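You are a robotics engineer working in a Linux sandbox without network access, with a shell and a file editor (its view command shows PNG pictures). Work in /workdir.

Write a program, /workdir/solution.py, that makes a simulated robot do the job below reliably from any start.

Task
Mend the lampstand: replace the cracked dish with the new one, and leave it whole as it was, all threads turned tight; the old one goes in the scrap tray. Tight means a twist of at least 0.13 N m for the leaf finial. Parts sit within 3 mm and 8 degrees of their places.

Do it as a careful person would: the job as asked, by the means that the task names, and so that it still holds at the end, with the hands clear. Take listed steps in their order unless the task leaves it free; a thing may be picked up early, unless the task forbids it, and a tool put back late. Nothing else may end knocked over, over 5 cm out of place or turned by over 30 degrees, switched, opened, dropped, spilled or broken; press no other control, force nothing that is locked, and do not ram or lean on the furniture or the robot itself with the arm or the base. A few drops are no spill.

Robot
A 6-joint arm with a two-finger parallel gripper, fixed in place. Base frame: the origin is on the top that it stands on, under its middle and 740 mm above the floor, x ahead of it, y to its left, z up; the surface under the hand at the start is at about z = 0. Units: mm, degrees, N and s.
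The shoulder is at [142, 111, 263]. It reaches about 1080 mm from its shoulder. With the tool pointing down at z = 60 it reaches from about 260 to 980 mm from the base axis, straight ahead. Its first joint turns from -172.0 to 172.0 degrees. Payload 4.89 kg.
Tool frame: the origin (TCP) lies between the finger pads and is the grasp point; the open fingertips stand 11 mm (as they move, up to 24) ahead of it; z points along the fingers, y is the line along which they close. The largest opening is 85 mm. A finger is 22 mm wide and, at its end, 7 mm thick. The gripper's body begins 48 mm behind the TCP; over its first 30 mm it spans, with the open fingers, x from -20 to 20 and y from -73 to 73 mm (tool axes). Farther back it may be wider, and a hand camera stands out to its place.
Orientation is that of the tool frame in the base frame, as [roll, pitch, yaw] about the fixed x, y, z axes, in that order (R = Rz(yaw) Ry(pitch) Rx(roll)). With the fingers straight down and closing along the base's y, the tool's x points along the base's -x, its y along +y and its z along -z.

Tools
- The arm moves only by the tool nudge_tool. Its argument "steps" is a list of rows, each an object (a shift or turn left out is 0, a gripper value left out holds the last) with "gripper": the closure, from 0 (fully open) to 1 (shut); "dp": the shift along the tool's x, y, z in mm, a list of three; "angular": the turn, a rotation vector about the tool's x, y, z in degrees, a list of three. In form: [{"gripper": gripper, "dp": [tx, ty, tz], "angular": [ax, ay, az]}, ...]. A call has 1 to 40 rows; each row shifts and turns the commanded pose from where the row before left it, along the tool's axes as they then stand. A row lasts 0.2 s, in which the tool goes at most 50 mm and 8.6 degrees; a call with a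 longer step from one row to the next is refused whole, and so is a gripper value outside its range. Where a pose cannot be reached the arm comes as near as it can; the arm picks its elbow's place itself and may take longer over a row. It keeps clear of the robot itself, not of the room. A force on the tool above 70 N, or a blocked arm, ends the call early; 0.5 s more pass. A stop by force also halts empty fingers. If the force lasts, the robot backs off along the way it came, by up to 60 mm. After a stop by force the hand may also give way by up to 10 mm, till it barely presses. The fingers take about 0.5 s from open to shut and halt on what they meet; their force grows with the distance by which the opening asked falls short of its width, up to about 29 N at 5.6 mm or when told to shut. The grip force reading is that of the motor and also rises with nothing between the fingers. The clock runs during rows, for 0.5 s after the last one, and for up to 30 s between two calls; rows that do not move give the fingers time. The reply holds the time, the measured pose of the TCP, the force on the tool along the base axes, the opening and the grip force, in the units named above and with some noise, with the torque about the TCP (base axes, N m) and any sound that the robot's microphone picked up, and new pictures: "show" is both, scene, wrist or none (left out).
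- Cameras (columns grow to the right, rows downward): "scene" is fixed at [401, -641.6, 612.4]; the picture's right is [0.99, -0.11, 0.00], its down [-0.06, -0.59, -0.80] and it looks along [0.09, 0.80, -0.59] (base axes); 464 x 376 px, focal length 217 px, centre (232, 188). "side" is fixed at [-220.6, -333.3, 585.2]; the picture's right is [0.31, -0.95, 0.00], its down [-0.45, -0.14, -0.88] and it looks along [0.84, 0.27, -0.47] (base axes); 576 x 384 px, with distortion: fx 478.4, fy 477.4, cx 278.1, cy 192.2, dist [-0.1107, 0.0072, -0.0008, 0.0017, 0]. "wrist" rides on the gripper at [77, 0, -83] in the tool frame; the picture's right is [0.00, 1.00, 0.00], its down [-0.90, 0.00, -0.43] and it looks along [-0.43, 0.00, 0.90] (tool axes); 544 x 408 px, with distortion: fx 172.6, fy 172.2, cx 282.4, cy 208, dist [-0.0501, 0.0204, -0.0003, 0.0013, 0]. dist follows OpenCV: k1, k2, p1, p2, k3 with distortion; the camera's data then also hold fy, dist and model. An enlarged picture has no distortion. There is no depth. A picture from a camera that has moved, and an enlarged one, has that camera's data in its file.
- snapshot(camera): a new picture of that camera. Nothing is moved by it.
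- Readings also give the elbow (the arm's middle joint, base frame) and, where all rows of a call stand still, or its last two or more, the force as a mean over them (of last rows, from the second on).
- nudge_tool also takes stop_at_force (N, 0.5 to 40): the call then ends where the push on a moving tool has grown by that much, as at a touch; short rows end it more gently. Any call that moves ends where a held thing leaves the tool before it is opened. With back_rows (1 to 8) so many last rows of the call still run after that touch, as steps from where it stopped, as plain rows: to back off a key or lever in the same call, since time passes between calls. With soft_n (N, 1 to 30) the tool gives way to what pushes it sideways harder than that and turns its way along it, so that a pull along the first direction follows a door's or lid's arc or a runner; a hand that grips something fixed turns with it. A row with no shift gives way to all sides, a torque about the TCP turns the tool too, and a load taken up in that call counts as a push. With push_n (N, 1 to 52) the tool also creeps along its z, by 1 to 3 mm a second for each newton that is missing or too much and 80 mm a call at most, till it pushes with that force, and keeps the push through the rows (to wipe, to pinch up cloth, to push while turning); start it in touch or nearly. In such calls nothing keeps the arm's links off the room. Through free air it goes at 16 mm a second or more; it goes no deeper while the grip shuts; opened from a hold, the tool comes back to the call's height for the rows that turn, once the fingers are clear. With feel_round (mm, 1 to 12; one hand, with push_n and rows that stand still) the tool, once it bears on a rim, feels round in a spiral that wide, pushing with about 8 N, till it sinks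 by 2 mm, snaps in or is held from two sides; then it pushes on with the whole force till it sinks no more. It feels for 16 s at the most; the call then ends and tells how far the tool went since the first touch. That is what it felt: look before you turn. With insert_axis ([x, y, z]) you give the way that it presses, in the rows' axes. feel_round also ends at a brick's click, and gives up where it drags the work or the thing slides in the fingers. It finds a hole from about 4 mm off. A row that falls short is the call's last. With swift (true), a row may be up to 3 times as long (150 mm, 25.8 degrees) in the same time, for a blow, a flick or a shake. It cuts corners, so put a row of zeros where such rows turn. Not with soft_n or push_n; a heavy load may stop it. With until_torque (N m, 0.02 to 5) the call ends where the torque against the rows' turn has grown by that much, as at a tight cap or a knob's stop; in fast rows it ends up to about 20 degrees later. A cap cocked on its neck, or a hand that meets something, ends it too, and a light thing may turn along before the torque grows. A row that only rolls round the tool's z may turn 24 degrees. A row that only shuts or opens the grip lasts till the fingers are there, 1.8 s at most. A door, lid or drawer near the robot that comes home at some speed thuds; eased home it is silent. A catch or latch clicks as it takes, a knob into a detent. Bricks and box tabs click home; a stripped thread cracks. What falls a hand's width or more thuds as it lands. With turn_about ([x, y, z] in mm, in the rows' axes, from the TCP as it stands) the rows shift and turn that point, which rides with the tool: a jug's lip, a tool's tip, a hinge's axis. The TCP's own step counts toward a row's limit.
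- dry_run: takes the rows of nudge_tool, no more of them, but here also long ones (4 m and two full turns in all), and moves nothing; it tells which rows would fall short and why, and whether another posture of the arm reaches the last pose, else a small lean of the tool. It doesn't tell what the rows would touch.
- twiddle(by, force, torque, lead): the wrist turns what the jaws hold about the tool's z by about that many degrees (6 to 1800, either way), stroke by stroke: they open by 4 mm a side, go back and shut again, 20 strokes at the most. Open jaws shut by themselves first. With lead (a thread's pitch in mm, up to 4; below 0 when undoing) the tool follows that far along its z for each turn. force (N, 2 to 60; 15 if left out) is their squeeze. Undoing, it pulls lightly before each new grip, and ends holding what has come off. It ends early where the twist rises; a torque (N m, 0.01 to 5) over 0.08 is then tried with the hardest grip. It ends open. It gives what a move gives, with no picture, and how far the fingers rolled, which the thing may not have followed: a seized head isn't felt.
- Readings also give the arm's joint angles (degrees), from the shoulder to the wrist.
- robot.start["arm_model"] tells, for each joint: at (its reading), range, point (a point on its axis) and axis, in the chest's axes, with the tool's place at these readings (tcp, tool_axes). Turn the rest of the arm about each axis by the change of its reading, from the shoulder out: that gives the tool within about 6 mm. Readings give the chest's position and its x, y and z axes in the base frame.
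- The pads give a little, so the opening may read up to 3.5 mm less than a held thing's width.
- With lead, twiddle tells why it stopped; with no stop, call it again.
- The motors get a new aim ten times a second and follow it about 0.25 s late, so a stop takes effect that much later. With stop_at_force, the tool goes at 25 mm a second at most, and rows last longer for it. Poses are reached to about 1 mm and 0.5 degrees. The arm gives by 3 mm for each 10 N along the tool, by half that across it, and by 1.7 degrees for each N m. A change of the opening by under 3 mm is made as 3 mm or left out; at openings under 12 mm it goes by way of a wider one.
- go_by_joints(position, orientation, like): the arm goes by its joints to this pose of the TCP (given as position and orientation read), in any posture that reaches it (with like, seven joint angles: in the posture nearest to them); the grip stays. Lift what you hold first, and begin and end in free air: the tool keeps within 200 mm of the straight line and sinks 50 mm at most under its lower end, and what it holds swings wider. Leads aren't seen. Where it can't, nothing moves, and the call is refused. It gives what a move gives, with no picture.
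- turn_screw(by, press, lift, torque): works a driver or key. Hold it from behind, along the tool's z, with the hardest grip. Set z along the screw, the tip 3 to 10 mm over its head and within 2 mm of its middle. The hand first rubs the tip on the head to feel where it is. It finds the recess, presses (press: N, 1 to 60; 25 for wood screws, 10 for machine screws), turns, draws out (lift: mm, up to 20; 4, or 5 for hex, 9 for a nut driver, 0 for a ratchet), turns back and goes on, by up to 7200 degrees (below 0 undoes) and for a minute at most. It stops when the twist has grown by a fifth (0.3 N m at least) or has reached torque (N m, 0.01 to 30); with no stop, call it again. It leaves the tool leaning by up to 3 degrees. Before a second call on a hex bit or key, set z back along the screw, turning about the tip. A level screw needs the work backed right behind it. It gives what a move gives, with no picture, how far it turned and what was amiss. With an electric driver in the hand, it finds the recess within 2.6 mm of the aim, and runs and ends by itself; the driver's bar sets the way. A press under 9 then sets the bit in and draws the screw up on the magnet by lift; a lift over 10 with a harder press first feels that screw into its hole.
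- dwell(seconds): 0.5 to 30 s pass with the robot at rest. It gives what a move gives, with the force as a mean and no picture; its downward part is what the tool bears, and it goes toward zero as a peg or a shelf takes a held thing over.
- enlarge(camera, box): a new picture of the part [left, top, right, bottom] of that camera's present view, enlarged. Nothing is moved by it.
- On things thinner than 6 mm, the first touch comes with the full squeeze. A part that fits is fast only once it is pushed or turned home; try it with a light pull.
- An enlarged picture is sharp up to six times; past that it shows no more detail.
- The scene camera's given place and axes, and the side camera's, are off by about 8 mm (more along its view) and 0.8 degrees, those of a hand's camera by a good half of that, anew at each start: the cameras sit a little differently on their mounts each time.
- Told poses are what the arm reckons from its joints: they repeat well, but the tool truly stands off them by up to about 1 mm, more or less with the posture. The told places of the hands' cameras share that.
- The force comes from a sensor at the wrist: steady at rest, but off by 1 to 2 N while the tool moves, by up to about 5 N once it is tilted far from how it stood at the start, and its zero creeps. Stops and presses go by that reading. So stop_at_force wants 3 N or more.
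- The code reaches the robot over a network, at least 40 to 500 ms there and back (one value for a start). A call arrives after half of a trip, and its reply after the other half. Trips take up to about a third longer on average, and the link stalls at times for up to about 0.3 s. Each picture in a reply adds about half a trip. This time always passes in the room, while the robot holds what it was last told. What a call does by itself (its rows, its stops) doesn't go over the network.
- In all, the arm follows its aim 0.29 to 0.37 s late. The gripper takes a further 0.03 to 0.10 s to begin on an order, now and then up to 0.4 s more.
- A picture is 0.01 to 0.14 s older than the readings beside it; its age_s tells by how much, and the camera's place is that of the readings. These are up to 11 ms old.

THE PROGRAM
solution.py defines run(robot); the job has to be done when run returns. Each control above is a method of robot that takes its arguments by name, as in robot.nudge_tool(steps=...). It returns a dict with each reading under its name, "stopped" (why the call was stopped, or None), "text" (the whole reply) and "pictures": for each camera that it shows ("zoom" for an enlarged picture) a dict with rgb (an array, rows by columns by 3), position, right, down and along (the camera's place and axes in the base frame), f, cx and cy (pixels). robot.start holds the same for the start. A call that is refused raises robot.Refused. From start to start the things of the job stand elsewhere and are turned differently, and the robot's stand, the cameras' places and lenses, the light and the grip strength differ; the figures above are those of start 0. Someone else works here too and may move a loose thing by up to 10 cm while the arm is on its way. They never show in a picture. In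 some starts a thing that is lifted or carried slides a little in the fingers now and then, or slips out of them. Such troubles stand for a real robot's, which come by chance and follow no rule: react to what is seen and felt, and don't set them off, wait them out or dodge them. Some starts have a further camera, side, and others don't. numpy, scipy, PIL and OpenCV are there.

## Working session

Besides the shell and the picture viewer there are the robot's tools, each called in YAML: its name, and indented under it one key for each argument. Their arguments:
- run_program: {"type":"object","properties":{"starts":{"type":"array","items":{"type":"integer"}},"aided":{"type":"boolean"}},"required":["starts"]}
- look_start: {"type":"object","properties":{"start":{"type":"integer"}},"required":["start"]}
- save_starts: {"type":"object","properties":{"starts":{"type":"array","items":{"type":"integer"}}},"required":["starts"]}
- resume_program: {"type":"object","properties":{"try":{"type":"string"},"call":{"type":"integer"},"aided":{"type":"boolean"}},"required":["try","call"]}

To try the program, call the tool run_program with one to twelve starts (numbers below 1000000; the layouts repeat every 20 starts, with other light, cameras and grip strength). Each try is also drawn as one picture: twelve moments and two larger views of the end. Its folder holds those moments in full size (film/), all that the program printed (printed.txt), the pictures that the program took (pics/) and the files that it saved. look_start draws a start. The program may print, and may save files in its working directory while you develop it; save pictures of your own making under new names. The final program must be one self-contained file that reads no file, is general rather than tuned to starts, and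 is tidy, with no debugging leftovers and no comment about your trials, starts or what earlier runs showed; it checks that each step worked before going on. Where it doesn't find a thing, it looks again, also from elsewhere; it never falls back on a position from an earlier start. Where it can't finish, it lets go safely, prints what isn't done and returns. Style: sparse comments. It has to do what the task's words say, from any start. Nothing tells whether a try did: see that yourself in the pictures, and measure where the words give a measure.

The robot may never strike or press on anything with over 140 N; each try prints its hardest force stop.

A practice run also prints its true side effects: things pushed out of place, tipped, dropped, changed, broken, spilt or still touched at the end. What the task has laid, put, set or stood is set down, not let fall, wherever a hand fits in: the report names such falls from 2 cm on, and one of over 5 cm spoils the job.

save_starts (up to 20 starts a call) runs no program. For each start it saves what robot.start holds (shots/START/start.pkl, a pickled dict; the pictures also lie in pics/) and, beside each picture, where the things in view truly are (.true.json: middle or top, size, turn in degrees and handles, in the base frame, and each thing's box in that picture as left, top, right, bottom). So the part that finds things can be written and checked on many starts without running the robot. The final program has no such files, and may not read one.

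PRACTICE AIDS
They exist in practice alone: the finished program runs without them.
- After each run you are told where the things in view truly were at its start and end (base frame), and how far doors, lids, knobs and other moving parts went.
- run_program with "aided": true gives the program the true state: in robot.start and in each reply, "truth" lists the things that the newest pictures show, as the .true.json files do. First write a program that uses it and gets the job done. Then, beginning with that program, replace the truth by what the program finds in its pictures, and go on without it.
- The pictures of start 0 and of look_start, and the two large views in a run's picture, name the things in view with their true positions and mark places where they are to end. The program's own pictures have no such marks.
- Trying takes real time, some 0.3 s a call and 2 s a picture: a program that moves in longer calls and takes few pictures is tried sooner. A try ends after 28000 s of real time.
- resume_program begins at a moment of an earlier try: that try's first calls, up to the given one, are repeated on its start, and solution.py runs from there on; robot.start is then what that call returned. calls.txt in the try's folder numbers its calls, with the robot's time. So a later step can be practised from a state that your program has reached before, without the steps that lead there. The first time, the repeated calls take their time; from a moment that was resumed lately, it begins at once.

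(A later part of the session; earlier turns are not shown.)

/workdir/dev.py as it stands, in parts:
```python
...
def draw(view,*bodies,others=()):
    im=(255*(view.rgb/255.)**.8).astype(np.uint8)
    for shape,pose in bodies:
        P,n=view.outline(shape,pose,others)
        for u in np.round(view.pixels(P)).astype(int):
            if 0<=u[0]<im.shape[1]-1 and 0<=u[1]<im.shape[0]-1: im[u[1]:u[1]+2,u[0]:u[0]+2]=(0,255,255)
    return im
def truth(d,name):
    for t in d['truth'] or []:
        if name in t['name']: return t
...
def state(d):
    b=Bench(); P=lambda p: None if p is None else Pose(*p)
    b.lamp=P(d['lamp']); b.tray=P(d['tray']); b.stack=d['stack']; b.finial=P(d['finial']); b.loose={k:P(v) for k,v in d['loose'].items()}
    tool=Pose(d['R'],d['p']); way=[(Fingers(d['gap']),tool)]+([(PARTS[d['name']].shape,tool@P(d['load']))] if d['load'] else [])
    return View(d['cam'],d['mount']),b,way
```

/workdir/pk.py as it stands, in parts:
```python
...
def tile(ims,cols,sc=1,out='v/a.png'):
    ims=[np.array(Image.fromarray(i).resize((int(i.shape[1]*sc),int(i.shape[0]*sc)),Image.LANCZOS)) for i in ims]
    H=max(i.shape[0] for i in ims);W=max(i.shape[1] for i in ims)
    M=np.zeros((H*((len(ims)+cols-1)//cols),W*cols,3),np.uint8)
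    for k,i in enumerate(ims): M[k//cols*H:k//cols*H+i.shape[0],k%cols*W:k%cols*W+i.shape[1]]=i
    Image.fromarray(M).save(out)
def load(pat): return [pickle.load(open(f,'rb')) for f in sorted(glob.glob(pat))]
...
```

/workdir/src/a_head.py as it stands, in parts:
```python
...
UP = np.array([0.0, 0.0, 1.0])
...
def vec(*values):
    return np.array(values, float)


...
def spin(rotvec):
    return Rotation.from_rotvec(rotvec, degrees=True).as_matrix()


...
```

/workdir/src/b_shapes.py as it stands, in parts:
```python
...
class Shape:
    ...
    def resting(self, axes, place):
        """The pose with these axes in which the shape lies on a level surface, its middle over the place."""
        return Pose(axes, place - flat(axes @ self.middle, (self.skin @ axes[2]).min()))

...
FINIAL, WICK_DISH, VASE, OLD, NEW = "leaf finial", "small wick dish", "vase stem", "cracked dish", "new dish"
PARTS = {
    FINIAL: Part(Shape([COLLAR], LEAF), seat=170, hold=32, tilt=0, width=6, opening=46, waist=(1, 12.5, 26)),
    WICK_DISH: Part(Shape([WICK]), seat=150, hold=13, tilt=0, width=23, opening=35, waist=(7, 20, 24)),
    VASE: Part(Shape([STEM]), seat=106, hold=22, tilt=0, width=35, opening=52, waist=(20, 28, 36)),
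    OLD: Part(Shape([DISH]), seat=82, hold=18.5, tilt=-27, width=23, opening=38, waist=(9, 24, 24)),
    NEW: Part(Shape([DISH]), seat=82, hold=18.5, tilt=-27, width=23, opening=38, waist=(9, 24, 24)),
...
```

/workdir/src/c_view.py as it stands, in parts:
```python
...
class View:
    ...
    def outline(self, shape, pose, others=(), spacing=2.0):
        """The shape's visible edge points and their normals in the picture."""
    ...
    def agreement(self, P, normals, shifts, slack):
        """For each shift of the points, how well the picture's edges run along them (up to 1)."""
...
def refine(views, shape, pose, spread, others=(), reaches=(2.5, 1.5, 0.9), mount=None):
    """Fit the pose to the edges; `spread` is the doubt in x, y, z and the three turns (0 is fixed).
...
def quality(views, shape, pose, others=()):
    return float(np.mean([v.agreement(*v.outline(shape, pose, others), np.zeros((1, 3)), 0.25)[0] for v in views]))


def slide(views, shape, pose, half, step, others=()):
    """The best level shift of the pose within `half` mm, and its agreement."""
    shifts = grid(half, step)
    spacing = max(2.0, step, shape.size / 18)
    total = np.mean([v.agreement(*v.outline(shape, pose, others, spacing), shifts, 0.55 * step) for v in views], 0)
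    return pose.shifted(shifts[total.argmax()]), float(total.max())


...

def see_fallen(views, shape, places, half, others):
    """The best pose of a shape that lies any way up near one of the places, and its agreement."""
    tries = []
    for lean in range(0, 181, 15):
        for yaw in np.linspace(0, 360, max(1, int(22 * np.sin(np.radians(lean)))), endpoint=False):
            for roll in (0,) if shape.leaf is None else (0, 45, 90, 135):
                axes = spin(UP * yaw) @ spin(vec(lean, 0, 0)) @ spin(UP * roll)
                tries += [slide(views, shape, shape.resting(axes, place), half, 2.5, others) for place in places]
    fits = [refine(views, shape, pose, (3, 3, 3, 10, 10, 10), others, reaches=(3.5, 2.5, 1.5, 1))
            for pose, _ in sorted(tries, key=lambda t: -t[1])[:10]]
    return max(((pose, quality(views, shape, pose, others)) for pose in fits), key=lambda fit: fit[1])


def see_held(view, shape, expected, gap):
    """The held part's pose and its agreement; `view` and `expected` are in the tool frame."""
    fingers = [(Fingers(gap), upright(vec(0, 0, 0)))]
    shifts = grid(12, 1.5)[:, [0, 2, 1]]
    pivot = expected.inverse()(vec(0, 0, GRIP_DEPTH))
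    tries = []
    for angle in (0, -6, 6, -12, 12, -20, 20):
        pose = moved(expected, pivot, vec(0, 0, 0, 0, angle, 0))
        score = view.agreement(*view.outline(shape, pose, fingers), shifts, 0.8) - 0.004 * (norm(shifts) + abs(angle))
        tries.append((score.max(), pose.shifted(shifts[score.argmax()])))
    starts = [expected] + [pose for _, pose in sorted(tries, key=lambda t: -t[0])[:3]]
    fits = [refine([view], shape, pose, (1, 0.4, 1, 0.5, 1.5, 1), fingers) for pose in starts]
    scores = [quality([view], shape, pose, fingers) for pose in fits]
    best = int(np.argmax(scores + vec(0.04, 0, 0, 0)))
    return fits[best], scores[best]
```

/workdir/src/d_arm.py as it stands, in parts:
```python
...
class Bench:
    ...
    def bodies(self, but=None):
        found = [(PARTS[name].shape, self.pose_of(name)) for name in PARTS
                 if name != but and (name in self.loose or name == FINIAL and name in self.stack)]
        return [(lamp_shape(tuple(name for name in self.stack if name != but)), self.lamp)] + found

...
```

```bash
cd /workdir && sed -n 1,330p src/e_job.py
```

```text
# ---------------------------------------------------------------- finding things

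FOUND = 0.48  # the agreement from which a fit is believed


class Finder:
    """Moves the hand camera about and keeps the bench up to date."""

    def __init__(self, arm):
        self.arm, self.bench = arm, arm.bench

    def in_the_way(self):
        arm = self.arm
        return [arm.fingers()] + ([(arm.load[0], arm.pose @ arm.load[1])] if arm.load else [])

    def stand(self, point, distance, tilt, yaw):
        """Point the camera at a place, from as near the given side as there is room."""
        for inward in range(0, 400, 60):
            aim = point - inward * heading(bearing(point))
            turns = np.arange(-180, 180, 15)
            poses = [self.arm.station(aim, distance, yaw + turn, tilt) for turn in turns]
            costs = [self.bench.crowding(pose, self.arm.gap) for pose in poses] + 5 * abs(turns)
            if np.isfinite(costs.min()):
                return self.arm.travel(poses[costs.argmin()])
        raise Mishap("there is no place to look from")

    def overviews(self, point):
        """Pictures from high above the point, and then from round about it."""
        ahead = bearing(point) - 15
        yield self.overview(point, ahead)
        yield self.overview(point, ahead + 110)
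        for angle in range(0, 360, 60):
            if self.bench.room(place := point + 220 * heading(ahead + angle)) > 150:
                yield self.overview(place, bearing(place) - 15)

    def overview(self, point, yaw):
        self.stand(flat(point), 520, -25, yaw)
        view = self.arm.snapshot()
        self.bench.add(view)
        return view

    def look_round(self, turn):
        arm = self.arm
        place = flat(arm.pose.t * min(1, 450 / norm(arm.pose.t[:2])), 480)
        arm.go(Pose(arm.pose.R, place))
        arm.go(Pose(hand(bearing(place) - 20 + turn, 15), place))
        return [arm.snapshot(), View(arm.robot.snapshot(camera="scene")["pictures"]["scene"])]

    def survey(self):
        """Find the lamp and calibrate the hand camera on it."""
        bench, shape = self.bench, lamp_shape(self.bench.stack)
        views = [View(picture) for picture in self.arm.robot.start["pictures"].values()]
        for turn in (0, -60, 60, -120, 120):
            if (lamp := see_lamp(views, shape)) is not None:
                bench.lamp = lamp
                bench.lamp = see_lamp([self.overview(lamp.t, bearing(lamp.t) - 15)], shape) or lamp
                if self.calibrate(shape):
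                    return
            views = self.look_round(turn)
        raise GiveUp("the lampstand wasn't found")

    def calibrate(self, shape):
        arm, bench = self.arm, self.bench
        bench.account(bench.lamp, 110)
        views = []
        for turn, tilt, aside in ((45, 0, 105), (45, 0, -20), (135, 25, 0), (-45, 25, 0), (-135, 0, -20), (-135, 0, 105)):
            yaw = bearing(bench.lamp.t) - 15 + turn
            self.stand(bench.lamp(UP * 160) + aside * heading(yaw), 245, tilt, yaw)
            if aside <= 0:
                bench.add(arm.snapshot())
            views.append(arm.zoom(bench.lamp(UP * 140), 100))
        lamp, mount = calibrate(views, shape, bench.lamp)
        scores = [quality([view], shape, lamp) for view in views]
        log("calibrate", lamp.t, mount, vec(*scores), off("vase stem", lamp))  # DEV
        if min(scores) < FOUND:
            return False
        bench.lamp, arm.mount = lamp, mount
        return self.on_rod(FINIAL, views)

    def on_rod(self, name, views):
        """Whether the pictures show the part in its place on the rod; notes how the finial stands."""
        bench, part = self.bench, PARTS[name]
        others = bench.bodies(but=name)
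        pose = bench.lamp @ upright(UP * part.seat)
        if name == FINIAL:
            tries = [pose.shifted(UP * z).turned(yaw, pose.t) for z in (0, 2, 4, 6) for yaw in range(0, 180, 6)]
            pose = max(tries, key=lambda p: quality(views, part.shape, p, others))
        fit = refine(views, part.shape, pose, (0.5, 0.5, 1, 0, 0, 4 * (name == FINIAL)), others)
        score = quality(views, part.shape, fit, others)
        log("on_rod", name, round(score, 2), fit.t - bench.lamp.t, round(fit.yaw, 1), off(name, fit))  # DEV
        if score < FOUND or abs(fit.t[2] - pose.t[2]) > 3:
            return False
        if name == FINIAL:
            bench.finial = upright(UP * (fit.t[2] - bench.lamp.t[2]), fit.yaw)
        return True

    def check_lamp(self):
        """Refit the lamp from where the hand is; returns the picture."""
        bench, shape = self.bench, lamp_shape(self.bench.stack)
        view = self.arm.zoom(bench.lamp(UP * 130), 90)
        lamp, score = locate([view], shape, bench.lamp, self.in_the_way() + bench.bodies()[1:])
        log("lamp", len(bench.stack), round(score, 2), lamp.t - bench.lamp.t, off("lamp foot", lamp))  # DEV
        if score < FOUND:
            raise Mishap("the lampstand isn't where it was")
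        bench.lamp = lamp
        return view

    def check_rod(self):
        """The place of the rod's tip."""
        self.check_lamp()
        lamp = self.bench.lamp
        views = [self.arm.zoom(lamp(UP * ROD_TOP), 30)]
        tip = refine(views, ROD_TIP, slide(views, ROD_TIP, lamp, 2.4, 0.4)[0], (1, 1, 0, 0, 0, 0), reaches=(0.8, 0.5))
        log("rod", round(quality(views, ROD_TIP, tip), 2), tip.t - lamp.t)  # DEV
        return (tip if quality(views, ROD_TIP, tip) > FOUND else lamp)(UP * ROD_TOP)

    def check_part(self, name):
        """Refit a part from where the hand is."""
        bench, shape = self.bench, PARTS[name].shape
        if name in bench.stack:
            view = self.check_lamp()
            others = bench.bodies(but=name) + self.in_the_way()
            pose = refine([view], shape, bench.pose_of(name), (0.5, 0.5, 0.5, 0, 0, 0), others)
            score = quality([view], shape, pose, others)
        else:
            view = self.arm.zoom(bench.loose[name](shape.middle), shape.size + 20)
            pose, score = locate([view], shape, bench.loose[name], bench.bodies(but=name) + self.in_the_way())
        log("part", name, round(score, 2), pose.t - bench.pose_of(name).t, off(name, pose))  # DEV
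        if score < FOUND:
            raise Mishap("it isn't where it should be")
        if name in bench.loose:
            bench.loose[name] = pose

    def check_load(self):
        """Refit the held part in the fingers; False if it wasn't made out."""
        arm = self.arm
        shape, expected = arm.load
        view = arm.zoom((arm.pose @ expected)(shape.middle), shape.size + 12)
        view.told = arm.camera
        view.mount(arm.mount)
        pose, score = see_held(view, shape, expected, arm.gap)
        log("load", round(score, 2), pose.t - expected.t, Rotation.from_matrix(pose.R @ expected.R.T).as_rotvec(degrees=True), off(DEV["name"], arm.pose @ pose))  # DEV
        if score > FOUND:
            arm.load = shape, pose
        return score > FOUND

    def find_lamp(self):
        """Find the lamp again; returns close pictures of it from two sides."""
        bench, shape = self.bench, lamp_shape(self.bench.stack)
        overviews = self.overviews(bench.lamp.t)
        while True:
            views = []
            for turn in (50, -50):
                self.stand(bench.lamp(UP * 150), 255, 25, bearing(bench.lamp.t) - 15 + turn)
                views.append(self.arm.zoom(bench.lamp(UP * 125), 115))
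            lamp, score = locate(views, shape, bench.lamp, bench.bodies()[1:], half=21)
            log("find_lamp", round(score, 2), lamp.t, off("lamp foot", lamp))  # DEV
            if score > 0.8 * FOUND:
                bench.lamp = lamp
                bench.account(lamp, 110)
                return views
            lamp = next(filter(None, (see_lamp([view], shape) for view in overviews)), None)
            if lamp is None:
                raise GiveUp("the lampstand wasn't found again")
            bench.lamp = lamp.shifted(UP * bench.lamp.t[2])

    def find_tray(self):
        bench = self.bench
        tray = next(filter(None, map(see_tray, self.overviews((bench.tray or bench.lamp).t))), None)
        if tray is None:
            raise GiveUp("the scrap tray wasn't found")
        log("tray", tray.t, off("scrap tray", tray))  # DEV
        bench.tray = tray
        bench.account(tray, 125)

    def find_part(self, name, near):
        """Search the table for a part, and then the dishes that it may have fallen into."""
        bench, shape = self.bench, PARTS[name].shape
        bench.loose.pop(name, None)
        tried = []
        for count, view in enumerate(self.overviews(near)):
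            places = [flat(place, bench.lamp.t[2]) for place, area in strays(view, bench.bodies())
                      if area > 0.25 * shape.radius * shape.height]
            log("strays", name, [p - bench.lamp.t for p in places])  # DEV
            for place in sorted(places, key=lambda p: norm(p - flat(near)))[:3]:
                if sum(norm(place - other) < 20 for other in tried) < 2:
                    tried.append(place)
                    bench.account(upright(place), shape.size + 10)
                    if self.examine(name, place, [place], max(22, 0.8 * shape.radius)):
                        return
            for dish in (OLD, NEW, WICK_DISH) if count == 1 else ():
                if dish != name and (pose := bench.pose_of(dish)) is not None and norm((pose.t - near)[:2]) < 200:
                    ring = [pose(0.62 * PARTS[dish].shape.radius * heading(a) + UP * 5) for a in range(0, 360, 60)]
                    if self.examine(name, pose.t, ring, 17):
                        return
            if count == 1 and name != NEW: break  # DEV
        raise GiveUp(f"the {name} wasn't found")

    def examine(self, name, middle, places, half):
        """Look closely from three sides for a part that rests near one of the places."""
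        bench, shape = self.bench, PARTS[name].shape
        beside = (middle - bench.lamp.t)[:2]
        near_lamp = 30 < norm(beside) < 200
        views = []
        for turn in (-65, 0, 65) if near_lamp else (-120, 0, 120):
            yaw = (bearing(-beside) if near_lamp else bearing(middle) - 15) + turn
            self.stand(middle + UP * 15, 350, 0, yaw)
            views.append(self.arm.zoom(middle + UP * 15, shape.size + half + norm(places[0] - middle) + 10))
        pose, score = see_fallen(views, shape, places, half, bench.bodies())
        log("examine", name, round(score, 2), pose(shape.middle) - bench.lamp.t, "lean %.0f" % pose.lean, off(name, pose))  # DEV
        if score < FOUND:
            return False
        if pose.lean < 4:
            on_table = abs(pose.t[2] - bench.lamp.t[2]) < 2
            pose = upright(flat(pose.t, bench.lamp.t[2]) if on_table else pose.t, pose.yaw)
        bench.loose[name] = pose
        return True


# ---------------------------------------------------------------- the job

TIGHT, TIGHTEST = 0.2, 0.3  # N m: well over the 0.13 asked, and too little to turn the lamp
WINDUP = 24.0  # degrees past whole turns from where the thread takes to where it is tight


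def proper_grips(part):
    turns = range(0, 360, 15 if part.shape.leaf is None else 180)
    return [Pose(hand(turn, part.tilt), UP * part.hold) @ upright(-UP * GRIP_DEPTH) for turn in turns]


def rescue_grips(part):
    """Grips across the part's waist, each with a penalty that is least if it lets the part be stood up."""
    low, high, width = part.waist
    waist = np.outer(np.linspace(low, high, 12), UP)
    found = []
    for tilt in range(-140, 141, 5):
        for hold in np.linspace(low + 3, high + 3, 4):
            for depth in (15, 18, 21):
                grip = Pose(hand(0, tilt), UP * hold) @ upright(-UP * depth)
                on_pad = grip.inverse()(waist)
                margin = np.sort(np.minimum(11 - abs(on_pad[:, 0]), 23.5 - on_pad[:, 2]))[-5]
                centres, radii = Posture(grip.shifted(vec(600, 0, 0))).balls(part.opening)
                lowest = (centres[:-2, 2] - radii[:-2]).min()
                if margin > 2:
                    standing = 40 * max(6 - lowest, 0) ** 2 if lowest > 1.5 and abs(tilt) < 61 else 6000
                    found.append((grip, standing + 60 * max(6 - margin, 0) ** 2))
    return sorted(found, key=lambda f: f[1])


class Job:
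    def __init__(self, robot):
        self.bench = Bench()
        self.arm = Arm(robot, self.bench)
        self.finder = Finder(self.arm)
        self.part, self.leaf_yaw = FINIAL, None
        self.tight = False
        self.failed = []

    def cost(self, pose, gap, but=None, along=None):
        """How badly a tool pose suits, with the way to it; poses that went wrong before count as bad."""
        total = abs(Posture(pose).roll - Posture(self.arm.pose).roll)
        for back in (0, 25, 60, 110):
            total += self.bench.crowding(pose.shifted(back * (-pose.R[:, 2] if along is None else along)), gap, but)
            if np.isinf(total):
                break
        return total + 3000 * sum(norm(pose.t - bad.t) < 25 and abs(pose.R - bad.R).max() < 0.3 for bad in self.failed)

    def way_out(self, name, grip):
        return UP if name in self.bench.stack else -grip.R[:, 2]

    def clear_of(self, name, grip):
        """The grip drawn back till the fingertips are well over the part, and over the rod it is on."""
        top = self.bench.pose_of(name)(PARTS[name].shape.skin)[:, 2].max()
        if name in self.bench.stack:
            top = max(top, self.bench.lamp.t[2] + ROD_TOP)
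        way = self.way_out(name, grip)
        return grip.shifted(way * (top + 26 - grip(UP * 24)[2]) / way[2])

    def plan_grip(self, name):
        """A grip in the part's frame, the width it closes to, and whether it is the proper one."""
        part, pose = PARTS[name], self.bench.pose_of(name)
        if pose.lean < 5:
            grips = proper_grips(part)
            costs = [self.cost(pose @ g, part.opening, name, self.way_out(name, pose @ g)) for g in grips]
            if np.isfinite(min(costs)):
                return grips[np.argmin(costs)], part.width, True
        best = np.inf, None
        for grip, penalty in rescue_grips(part) if name in self.bench.loose else ():
            for turn in range(0, 360, 10):
                turned = upright(0 * UP, turn) @ grip
                tool = pose @ turned
                if penalty < best[0] and tool.R[2, 2] < -0.5 and abs(tool.R[2, 1]) < 0.6:
                    cost = penalty + 4000 * tool.R[2, 1] ** 2 + self.cost(tool, part.waist[2] + 16)
                    best = min(best, (cost, turned), key=lambda b: b[0])
        if best[1] is None:
            raise GiveUp(f"the {name} lies where the fingers can't take it")
        log("rescue", round(best[0]), "lean %.0f" % (180 - (pose @ best[1]).lean), "to part %.0f" % (180 - best[1].lean), best[1](UP * 18))  # DEV
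        return best[1], part.waist[2], False

    def approach(self, name, grip):
        """Look at the part once more and bring the open fingers round it."""
        arm, bench = self.arm, self.bench
        self.failed.append(bench.pose_of(name) @ grip)
        arm.travel(self.clear_of(name, bench.pose_of(name) @ grip))
        self.finder.check_part(name)
        target = bench.pose_of(name) @ grip
        arm.go(self.clear_of(name, target))
        if not arm.go(target, step=5, touch=8):
            raise Mishap("the fingers met something on the way to it")
        arm.settle(target)
        self.failed.pop()

    def close(self, width):
        self.arm.jaws(0)
        log("close", width, self.arm.gap, self.arm.force)  # DEV
        if abs(self.arm.gap - width) > 4:
            raise Mishap("the fingers didn't close on it")

    def pick(self, name):
        """Take the part and lift it clear; False if it had to be taken in a makeshift grip."""
        arm, bench, part = self.arm, self.bench, PARTS[name]
        grip, width, proper = self.plan_grip(name)
        arm.jaws(part.opening if proper else width + 16)
        self.approach(name, grip)
        lifts = [UP * 8, self.way_out(name, arm.pose) * (12 if proper else 70)]
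        if name == FINIAL and name in bench.stack:
            self.unscrew()
        else:
```

```bash
cd /workdir && sed -n '331,$p' src/e_job.py; cat build.py inject.py devsuffix.py dev.py rep.py
```

```text
            self.close(width)
            if name in bench.stack:
                lifts = [UP * (ROD_TOP - part.seat + 15)]
        bench.stack = tuple(other for other in bench.stack if other != name)
        bench.loose.pop(name, None)
        arm.load, start = (part.shape, grip.inverse()), arm.pose
        if not all(arm.shift(lift, step=5, touch=14) for lift in lifts):
            arm.go(start, step=3, touch=14)
            arm.load = None
            self.failed.append(start)
            raise Mishap("it didn't come free")
        return proper

    def release(self, name):
        arm = self.arm
        arm.load = None
        arm.jaws(max(PARTS[name].opening, arm.gap + 14))
        arm.go(self.clear_of(name, arm.pose), step=15)
        self.finder.check_part(name)

    def placing(self, name, place, along=None):
        """A pose for the held part at the place that leaves the hand room: upright, or else on its side."""
        shape, in_hand = self.arm.load
        for leans in ((0,), (90, -90)):
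            poses = [shape.resting(spin(UP * yaw) @ spin(in_hand.R[1] * lean), place)
                     for lean in leans for yaw in range(0, 360, 15)]
            tools = [pose @ in_hand.inverse() for pose in poses]
            costs = [self.cost(tool, PARTS[name].opening, along=along) if tool.R[2, 2] < -0.45 else np.inf
                     for tool in tools]
            if np.isfinite(min(costs)):
                return poses[np.argmin(costs)]
        raise GiveUp(f"there is no way to set the {name} down")

    def set_down(self, name, place):
        arm = self.arm
        pose = self.placing(name, place)
        self.failed.append(pose @ arm.load[1].inverse())
        arm.travel(pose.shifted(UP * 30) @ arm.load[1].inverse())
        self.finder.check_load()
        pose = self.placing(name, place)
        target = pose @ arm.load[1].inverse()
        arm.travel(target.shifted(UP * 30))
        if arm.press(25, 7, step=4):
            raise Mishap("something is in the way where it should go")
        if not arm.press(17, 4.5):
            raise Mishap("nothing took its weight")
        log("down", name, "lean %.0f" % pose.lean, arm.pose.t - target.t)  # DEV
        self.failed.pop()
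        self.bench.loose[name] = pose
        self.release(name)

    def park(self, name):
        bench = self.bench
        cells = bench.cells[abs(norm(bench.cells - flat(SHOULDER)) - 560) < 170]
        room, away = bench.room(cells), norm(cells - flat(bench.lamp.t))
        cost = np.where((room > PARTS[name].shape.radius + 30) & (away > 180), away - np.minimum(room, 220), np.inf)
        for other, pose in bench.loose.items():
            gap = norm(cells - flat(pose.t)) - PARTS[other].shape.size
            cost += np.where(gap < PARTS[name].shape.radius + 65, np.inf, (other == NEW) * (160 - gap).clip(0))
        if bench.tray is not None:
            cost[norm(cells - bench.tray.t) < 220] = np.inf
        if np.isinf(cost.min()):
            raise GiveUp("there is no free place on the table")
        log("park", name, cells[cost.argmin()] - bench.lamp.t, room[cost.argmin()])  # DEV
        self.set_down(name, flat(cells[cost.argmin()], bench.lamp.t[2]))

    def scrap(self, name):
        bench = self.bench
        bench.tray = see_tray(self.arm.snapshot()) or bench.tray
        self.set_down(name, flat(bench.tray.t, bench.lamp.t[2] + TRAY_FLOOR))
        self.finder.find_tray()

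    def mount(self, name):
        arm, bench, part = self.arm, self.bench, PARTS[name]
        pose = self.placing(name, bench.lamp(UP * part.seat), UP)
        if name == FINIAL:
            poses = [upright(pose.t, self.leaf_yaw + WINDUP + turn) for turn in (0, 180)]
            pose = poses[self.best_for_turning([p @ arm.load[1].inverse() for p in poses], 1)]
        over = pose.shifted(UP * (ROD_TOP + 25 - part.seat)) @ arm.load[1].inverse()
        arm.travel(over.shifted(-heading(bearing(over.R[:, 0])) * max(75, 2.1 * part.shape.radius)))
        tip = self.finder.check_rod()
        if not self.finder.check_load():
            raise Mishap("it sits badly in the fingers")
        target = Pose(pose.R, tip) @ arm.load[1].inverse()
        arm.go(target.shifted(UP * 20))
        rings = [1.7 * heading(a) for a in range(0, 360, 60)] + [3.2 * heading(a) for a in range(15, 360, 30)]
        for offset in [0 * UP] + rings:
            arm.settle(target.shifted(offset + UP * 4))
            arm.press(14, 5)
            log("try", name, offset[:2], arm.pose.t - target.t, arm.force)  # DEV
            if self.start_thread(tip) if name == FINIAL else arm.pose.t[2] < target.t[2] - 5:
                break
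            arm.shift(UP * 5)
        else:
            raise Mishap("its hole didn't find the rod")
        if name != FINIAL:
            self.lower(target.t[2] - ROD_TOP + part.seat)
        bench.stack += (name,)
        if name != FINIAL:
            self.release(name)

    def lower(self, height):
        """Slide the held part down the rod till the tool is at this height, easing it where it binds."""
        arm = self.arm
        for _ in range(6):
            free = arm.force
            if arm.pose.t[2] < height + 6 or not arm.press(arm.pose.t[2] - height - 4, 9, step=4):
                arm.press(arm.pose.t[2] - height + 5, 5)
            log("lower", round(arm.pose.t[2] - height, 1), arm.force, bool(arm.stopped))  # DEV
            if arm.pose.t[2] < height + 2.5:
                return
            arm.shift(UP * 3 + flat(arm.force - free).clip(-6, 6) / 5)
        arm.shift(UP * (self.bench.lamp.t[2] + ROD_TOP + 10 - (arm.pose @ arm.load[1]).t[2]), step=4, touch=14)
        raise Mishap("it didn't go down to its seat")

    def best_for_turning(self, poses, way):
        """The index of the pose from which the last joint turns farthest; way 1 is to tighten."""
        costs = [way * p.roll if p.reachable else np.inf for p in map(Posture, poses)]
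        if np.isinf(min(costs)):
            raise GiveUp("the finial is out of reach")
        return int(np.argmin(costs))

    def stroke(self, way):
        return way * min(180, ROLL_LIMIT - 2 - way * Posture(self.arm.pose).roll)

    def follow_finial(self, start):
        """Note how far the finial has turned with the hand."""
        turn = Posture(self.arm.pose).yaw - Posture(start).yaw
        height = np.clip(self.bench.finial.t[2] + turn / 360, PARTS[FINIAL].seat, ROD_TOP - 2)
        self.bench.finial = upright(UP * height, bearing(self.arm.pose.R[:, 1]) - 90)

    def regrip(self, way):
        """Take the leaf afresh with room to turn it; returns the twist that the empty hand reads."""
        arm = self.arm
        poses = [self.bench.pose_of(FINIAL) @ grip for grip in proper_grips(PARTS[FINIAL])]
        target = poses[self.best_for_turning(poses, way)]
        arm.jaws(PARTS[FINIAL].opening)
        if abs(back := Posture(target).roll - Posture(arm.pose).roll) > 20:
            arm.roll(back)
        arm.settle(target)
        zero = arm.twist
        self.close(PARTS[FINIAL].width)
        return zero

    def holds_fast(self, pull=3.5):
        """Pull lightly on the finial."""
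        arm = self.arm
        height = arm.pose.t[2]
        arm.run([{"dp": (arm.pose.R.T @ UP * pull / 3).tolist()}] * 3 + [{}])
        log("pull", round(arm.pose.t[2] - height, 1), arm.force, round(self.bench.finial.t[2], 1))  # DEV
        return arm.pose.t[2] - height < 1.4

    def unscrew(self):
        arm = self.arm
        self.tight = False
        for count in range(40):
            self.regrip(-1)
            start = arm.pose
            turned = arm.roll(self.stroke(-1), step=22.5 if count else 6)
            self.follow_finial(start)
            if not turned:
                raise Mishap("it didn't turn")
            if not self.holds_fast():
                return
        raise GiveUp("the finial doesn't come off")

    def start_thread(self, tip):
        """Turn the finial on the rod's tip with a light push; True if its thread has taken."""
        arm = self.arm
        start = arm.pose
        angles = np.linspace(0, self.stroke(1), 31)
        pushed = [start.turned(-angle, tip).shifted(-UP * (1.5 + angle / 360)) for angle in angles]
        arm.run(rows_through([start] + pushed[:1] * 3 + pushed), until_torque=0.12)
        if not self.holds_fast(pull=5):
            return False
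        self.bench.finial = upright(UP * (ROD_TOP - 3))
        self.follow_finial(start)
        arm.load = None
        return True

    def tighten(self):
        arm = self.arm
        for _ in range(40):
            self.regrip(1)
            start = arm.pose
            free = arm.roll(self.stroke(1), step=6 if self.bench.finial.t[2] < PARTS[FINIAL].seat + 1.5 else 12,
                            until_torque=0.08)
            self.follow_finial(start)
            log("stroke", free, round(self.bench.finial.t[2], 1), round(self.bench.finial.yaw), arm.force, arm.twist)  # DEV
            if not free and self.pull_tight():
                self.tight = True
                arm.jaws(PARTS[FINIAL].opening)
                return arm.go(self.clear_of(FINIAL, arm.pose), step=15)
        raise GiveUp("the finial doesn't come tight")

    def pull_tight(self):
        """Creep on till the twist is enough and, if it can be, the leaf stands as it stood."""
        arm = self.arm
        zero = self.regrip(1)
        twists = [0.0]
        for _ in range(25):
            start = arm.pose
            arm.roll(2)
            arm.rest()
            self.follow_finial(start)
            twists.append(arm.twist - zero)
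            twist, short = np.mean(twists[-3:]), wrap(self.bench.finial.yaw - self.leaf_yaw, 180)
            log("  creep", round(short, 1), round(twists[-1], 2))  # DEV
            if twist > TIGHTEST or twist > TIGHT and not 1 < short < 20:
                break
        return twist > TIGHT

    def recover(self, name):
        """Get the hand clear and find out afresh where things are."""
        arm, bench = self.arm, self.bench
        near, held = (bench.pose_of(name) or arm.pose).t, arm.load
        self.clear_hand()
        if held:
            self.finder.find_lamp()
        else:
            bench.stack = tuple(other for other in bench.stack if other != name)
            bench.loose.pop(name, None)
            if self.finder.on_rod(name, self.finder.find_lamp()):
                bench.stack += (name,)
            else:
                self.finder.find_part(name, near)
        if name == OLD:
            self.finder.find_tray()

    def clear_hand(self):
        """Set down what is held, open the fingers and rise."""
        arm = self.arm
        if arm.load:
            self.park(self.part)
        arm.jaws(max(arm.gap, PARTS[self.part].opening))
        if self.part not in self.bench.stack and arm.pose.lean < 150:
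            arm.shift(-60 * arm.pose.R[:, 2], step=15)
        arm.go(drawn_in(arm.pose.shifted(UP * max(20, 280 - arm.pose.t[2]))), step=20)
        arm.jaws(85)

    def parked(self, name):
        pose = self.bench.loose.get(name)
        return pose is not None and pose.lean < 5 and norm(pose.t - self.bench.lamp.t) > 150

    def scrapped(self, name):
        pose = self.bench.loose.get(name)
        return pose is not None and pose.lean < 5 and \
            abs(self.bench.tray.inverse()(pose(PARTS[name].shape.skin))[:, :2]).max() < TRAY_SIDE / 2

    def mounted(self, name):
        return name in self.bench.stack

    def achieve(self, name, action, done):
        self.part, self.failed, lost = name, [], False
        DEV["name"] = name  # DEV
        for _ in range(14):
            try:
                if lost:
                    self.recover(name)
                    lost = False
                if done(name):
                    return
                log("==", name, action.__name__)  # DEV
                (action if self.pick(name) else self.park)(name)
            except Mishap as mishap:
                log("MISHAP", mishap, self.arm.pose.t - self.bench.lamp.t)  # DEV
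                print(f"{name}: {mishap}; looking again")
                lost = True
        raise GiveUp(f"the {name} couldn't be put in its place")

    def mend(self):
        bench, finder = self.bench, self.finder
        finder.survey()
        self.leaf_yaw = bench.finial.yaw
        finder.find_tray()
        finder.find_part(NEW, bench.lamp.t)
        for name in (FINIAL, WICK_DISH, VASE):
            self.achieve(name, self.park, self.parked)
        self.achieve(OLD, self.scrap, self.scrapped)
        for name in (NEW, VASE, WICK_DISH, FINIAL):
            self.achieve(name, self.mount, self.mounted)
        self.tighten()
        views = finder.find_lamp()
        for name in bench.stack:
            if not finder.on_rod(name, views):
                raise GiveUp(f"the {name} doesn't sit in its place")
        log("END", round(wrap(bench.finial.yaw - self.leaf_yaw, 180), 1), bench.finial.t)  # DEV


def run(robot):
    job = Job(robot)
    try:
        job.mend()
        print("Done: the new dish is on, the finial is tight and the cracked dish is in the tray.")
    except (GiveUp, Mishap, robot.Refused) as reason:
        log("FAIL", reason)  # DEV
        print(f"Not done: {reason}.")
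        job.clear_hand()
import glob,sys
text=''.join(open(f).read() for f in sorted(glob.glob('src/[a-z]_*.py')))
if 'final' in sys.argv: text=''.join(l for l in text.splitlines(True) if not l.rstrip().endswith('# DEV'))
else:
    text+=open('devsuffix.py').read()
    for f in sys.argv[1:]: text+='\n'+open(f).read()
compile(text,'solution.py','exec'); open('solution.py','w').write(text); print(len(text.splitlines()),'lines')
import random
_run, _pick = Arm.run, Job.pick
RNG = random.Random()
def pick(self, name):
    if "seeded" not in DEV: DEV["seeded"] = RNG.seed(int(abs(self.arm.robot.start["position"][0]) * 10) + SEED)
    n = DEV.setdefault("picks", {}); key = (name, name in self.bench.stack); n[key] = n.get(key, 0) + 1
    DEV["left"] = RNG.uniform(20, 330) if n[key] == 1 and RNG.random() < CHANCE else None
    return _pick(self, name)
def run_(self, rows, **kw):
    if self.load and DEV.get("left") is not None:
        for i, row in enumerate(rows):
            DEV["left"] -= norm(vec(*row.get("dp", (0, 0, 0))))
            if DEV["left"] < 0:
                DEV["left"] = None; self.load = None
                _run(self, (rows[:i] + [dict(row, gripper=max(0, 1 - (self.gap + 25) / 85))] + rows[i + 1:i + 3])[:40])
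                raise Mishap("DROP")
    return _run(self, rows, **kw)
Arm.run, Job.pick = run_, pick
def tighten(self): self.arm.jaws(46); self.arm.shift(UP * 70)
Job.tighten = tighten
def run(robot, _r=run):
    import builtins; globals()["print"] = lambda *a: builtins.print(*a) if "one" in a[0][:9] else None
    _r(robot)
SEED, CHANCE = 1, 0.7


import pickle, sys
np.set_printoptions(precision=1, suppress=True, linewidth=200)
DEV = {"clock": 0, "n": 0, "truth": None, "name": None, "lines": []}
def log(*a):
    DEV["lines"].append("%4.0f #%d " % (DEV["clock"], DEV["n"]) + " ".join(str(x) for x in a))
    open("log.txt", "w").write("\n".join(DEV["lines"]) + "\n")
def keep(arm, reply, camera):
    DEV["n"] += 1; DEV["truth"] = reply.get("truth")
    f = sys._getframe(3); tag = f.f_code.co_name; b = arm.bench
    pk = lambda p: None if p is None else (p.R, p.t)
    pickle.dump(dict(cam=reply["pictures"][camera], p=arm.pose.t, R=arm.pose.R, gap=arm.gap, truth=DEV["truth"], mount=arm.mount, name=DEV["name"],
                     load=arm.load and pk(arm.load[1]), lamp=pk(b.lamp), tray=pk(b.tray), stack=b.stack, finial=pk(b.finial), loose={k: pk(v) for k, v in b.loose.items()}),
                open("d%03d_%s.pkl" % (DEV["n"], tag), "wb"))
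def off(name, pose):
    for t in DEV["truth"] or []:
        if t["name"] == name:
            c = np.array(t.get("centre", t.get("top")), float)
            if name in PARTS and pose.t[2] > -50 and not (name == "vase stem" and pose.t[2] < 5 and c[2] > 100):
                return "T:%s tilt %s yaw %s" % (pose(PARTS[name].shape.middle) - c, t.get("tilt"), t.get("yaw"))
            return "T:%s" % (pose.t - c)[:2]
    return ""
import glob,time
from pk import tile,load
for f in sorted(glob.glob('src/[a-z]_*.py')): exec(compile(''.join(l if not l.rstrip().endswith('# DEV') else '\n' for l in open(f)),f,'exec'))
def draw(view,*bodies,others=()):
    im=(255*(view.rgb/255.)**.8).astype(np.uint8)
    for shape,pose in bodies:
        P,n=view.outline(shape,pose,others)
        for u in np.round(view.pixels(P)).astype(int):
            if 0<=u[0]<im.shape[1]-1 and 0<=u[1]<im.shape[0]-1: im[u[1]:u[1]+2,u[0]:u[0]+2]=(0,255,255)
    return im
def truth(d,name):
    for t in d['truth'] or []:
        if name in t['name']: return t
np.set_printoptions(precision=2,suppress=True,linewidth=150)
def state(d):
    b=Bench(); P=lambda p: None if p is None else Pose(*p)
    b.lamp=P(d['lamp']); b.tray=P(d['tray']); b.stack=d['stack']; b.finial=P(d['finial']); b.loose={k:P(v) for k,v in d['loose'].items()}
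    tool=Pose(d['R'],d['p']); way=[(Fingers(d['gap']),tool)]+([(PARTS[d['name']].shape,tool@P(d['load']))] if d['load'] else [])
    return View(d['cam'],d['mount']),b,way
import sys,glob,re
run=sys.argv[1]; pat=sys.argv[2] if len(sys.argv)>2 else 'MISHAP|SHORT|FAIL|END|HEARD'; n=int(sys.argv[3]) if len(sys.argv)>3 else 12
for d in sorted(glob.glob(f'runs/{run}_start*'),key=lambda x:int(x.split('start')[1])):
    try: L=[l.strip()[:150] for l in open(d+'/log.txt') if re.search(pat,l)]
    except OSError: L=['no log']
    print('--',d.split('_')[1]); print('\n'.join(L[:n]))
```

```bash
cd /workdir && cat pk.py; ls runs/013_start8/ | head -50; nproc; cat > t5.py <<'E'
from dev import *
ds=[load(f) for f in sorted(glob.glob('runs/013_start8/d02[45]*'))]
st=[state(d) for d in ds]
print(truth(ds[0],'vase'))
tile([s[0].rgb for s in st])
E
python t5.py
```

```text
import sys,pickle,numpy as np,glob
from PIL import Image
def tile(ims,cols,sc=1,out='v/a.png'):
    ims=[np.array(Image.fromarray(i).resize((int(i.shape[1]*sc),int(i.shape[0]*sc)),Image.LANCZOS)) for i in ims]
    H=max(i.shape[0] for i in ims);W=max(i.shape[1] for i in ims)
    M=np.zeros((H*((len(ims)+cols-1)//cols),W*cols,3),np.uint8)
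    for k,i in enumerate(ims): M[k//cols*H:k//cols*H+i.shape[0],k%cols*W:k%cols*W+i.shape[1]]=i
    Image.fromarray(M).save(out)
def load(pat): return [pickle.load(open(f,'rb')) for f in sorted(glob.glob(pat))]
if __name__=='__main__':
    tile([d['cam']['rgb'] for p in sys.argv[3:] for d in load(p)],int(sys.argv[1]),float(sys.argv[2]))
calls.txt
d001_overview.pkl
d002_calibrate.pkl
d003_calibrate.pkl
d004_calibrate.pkl
d005_calibrate.pkl
d006_calibrate.pkl
d007_calibrate.pkl
d008_calibrate.pkl
d009_calibrate.pkl
d010_overview.pkl
d011_overview.pkl
d012_find_part.pkl
d013_find_part.pkl
d014_check_lamp.pkl
d015_check_load.pkl
d016_check_part.pkl
d017_check_lamp.pkl
d018_check_load.pkl
d019_check_part.pkl
d020_check_lamp.pkl
d021_find_lamp.pkl
d022_find_lamp.pkl
d023_overview.pkl
d024_find_part.pkl
d025_find_part.pkl
film
film.png
log.txt
pics
printed.txt
solution.py
2Traceback (most recent call last):
  File "/workdir/t5.py", line 3, in <module>
    st=[state(d) for d in ds]
        ~~~~~^^^
  File "/workdir/dev.py", line 17, in state
    b.lamp=P(d['lamp']); b.tray=P(d['tray']); b.stack=d['stack']; b.finial=P(d['finial']); b.loose={k:P(v) for k,v in d['loose'].items()}
             ~^^^^^^^^
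TypeError: list indices must be integers or slices, not str
```

```bash
cd /workdir && cat > t5.py <<'E'
from dev import *
ds=load('runs/013_start8/d02[45]*')
st=[state(d) for d in ds]
print(truth(ds[0],'vase'))
views=[s[0] for s in st]; b=st[0][1]
print(b.stack,b.loose.keys(),b.lamp.t)
sh=PARTS[VASE].shape
t=time.time()
pose,q=see_fallen(views,sh,[vec(677,-167,0)],22,b.bodies())
print(pose.lean,pose(sh.middle),q,time.time()-t)
tile([v.rgb for v in views]+[draw(v,(sh,pose),others=b.bodies()) for v in views],2,1)
E
python t5.py
```

```text
{'name': 'vase stem', 'centre': [677.0, -167.0, 17.0], 'size': [36.0, 34.0, 44.0], 'yaw': -143.0, 'tilt': 90, 'foot_top_z': [-7.0, 42.0]}
('cracked dish',) dict_keys(['new dish', 'leaf finial', 'small wick dish']) [ 608.45 -242.62    0.55]
150.76416974812832 [ 677.21 -172.1    25.27] 0.49498002304575767 4.404977083206177
```

View /workdir/v/a.png

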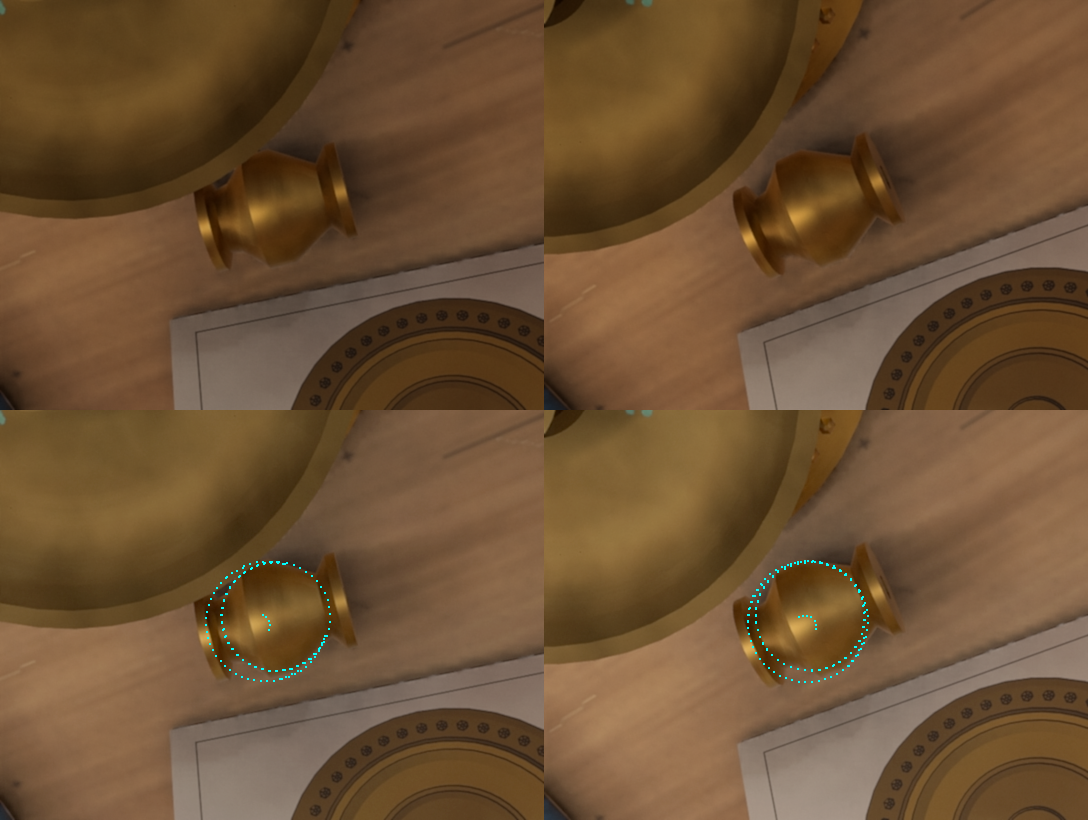

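```bash
cd /workdir && cat > t5.py <<'E'
from dev import *
ds=load('runs/013_start8/d02[45]*')
st=[state(d) for d in ds]
views=[s[0] for s in st]; b=st[0][1]
sh=PARTS[VASE].shape; others=b.bodies()
res=[]
for yaw in range(0,360,10):
    axes=spin(UP*yaw)@spin(vec(90,0,0))
    p,s=slide(views,sh,sh.resting(axes,vec(677,-167,0)),22,2.5,others)
    f=refine(views,sh,p,(3,3,3,10,10,10),others,reaches=(3.5,2.5,1.5,1))
    res.append((quality(views,sh,f,others),yaw,s,f,p))
res.sort(key=lambda r:-r[0])
for q,yaw,s,f,p in res[:6]: print(round(q,2),yaw,round(s,2),f.lean,f(sh.middle),f.R[:,2],p(sh.middle))
f=res[0][3]
tile([draw(v,(sh,f),others=others) for v in views],2,1)
E
python t5.py
```

```text
0.58 40 0.44 89.17328423434036 [ 677.12 -168.41   19.31] [ 0.61 -0.79  0.01] [ 679.5 -167.    18. ]
0.58 50 0.3 89.20127622934221 [ 677.07 -168.41   19.36] [ 0.61 -0.79  0.01] [ 677.  -169.5   18. ]
0.57 30 0.37 89.26339637565361 [ 677.12 -168.41   19.34] [ 0.61 -0.79  0.01] [ 677.  -169.5   18. ]
0.55 20 0.22 89.16508026188532 [ 677.56 -168.46   18.82] [ 0.59 -0.81  0.01] [ 679.5 -169.5   18. ]
0.44 220 0.37 90.6083371629878 [ 677.3  -169.11   20.31] [-0.61  0.79 -0.01] [ 679.5 -169.5   18. ]
0.43 230 0.25 90.3794547104459 [ 677.27 -169.12   20.31] [-0.61  0.79 -0.01] [ 677.  -169.5   18. ]
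```

View /workdir/v/a.png

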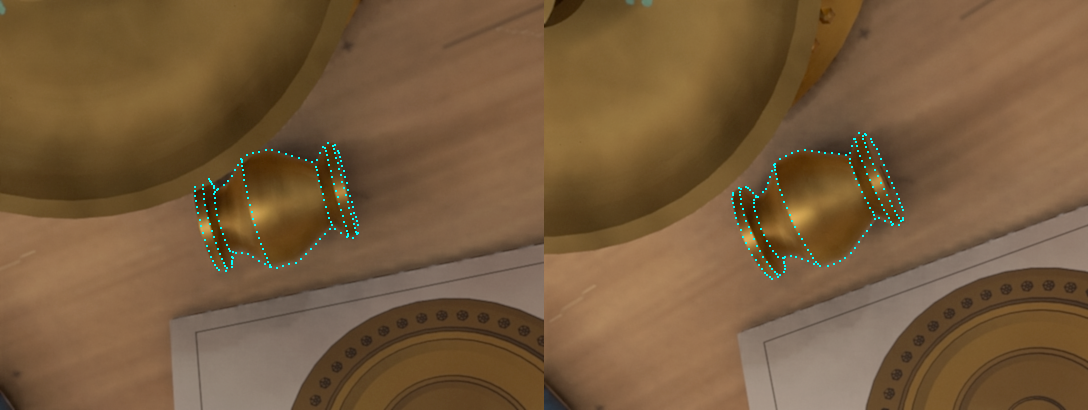

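```bash
cd /workdir && python - <<'E'
s=open('src/c_view.py').read()
old=s[s.index('def see_fallen'):s.index('def see_held')]
new='''def see_fallen(views, shape, places, half, others):
    """The best pose of a shape that rests any way up near one of the places, and its agreement."""
    fits = []
    for lean in range(0, 181, 15):
        tries = []
        for yaw in np.linspace(0, 360, max(1, int(22 * np.sin(np.radians(lean)))), endpoint=False):
            for roll in (0,) if shape.leaf is None else (0, 60, 120) if lean % 180 else range(0, 180, 15):
                axes = spin(UP * yaw) @ spin(vec(lean, 0, 0)) @ spin(UP * roll)
                tries += [slide(views, shape, shape.resting(axes, place), half, 2.5, others) for place in places]
        for pose, _ in sorted(tries, key=lambda t: -t[1])[:2]:
            pose = refine(views, shape, pose, (3, 3, 3, 10, 10, 10), others, reaches=(3.5, 2.5, 1.5, 1))
            score = quality(views, shape, pose, others)
            length = sum(len(view.outline(shape, pose, others)[0]) for view in views)
            fits.append(((score - 0.2) * np.sqrt(length), pose, score))
    return max(fits, key=lambda fit: fit[0])[1:]


'''
open('src/c_view.py','w').write(s.replace(old,new))
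E
cat > t5.py <<'E'
from dev import *
ds=load('runs/013_start8/d02[45]*')
st=[state(d) for d in ds]
views=[s[0] for s in st]; b=st[0][1]
sh=PARTS[VASE].shape
t=time.time()
pose,q=see_fallen(views,sh,[vec(670,-160,0)],22,b.bodies())
print(pose.lean,pose(sh.middle),pose.R[:,2],q,time.time()-t)
E
python t5.py; python build.py inject.py
```

```text
89.2504878846447 [ 677.14 -168.41   19.32] [ 0.61 -0.79  0.01] 0.5746787726977092 5.609923839569092
1454 lines
```

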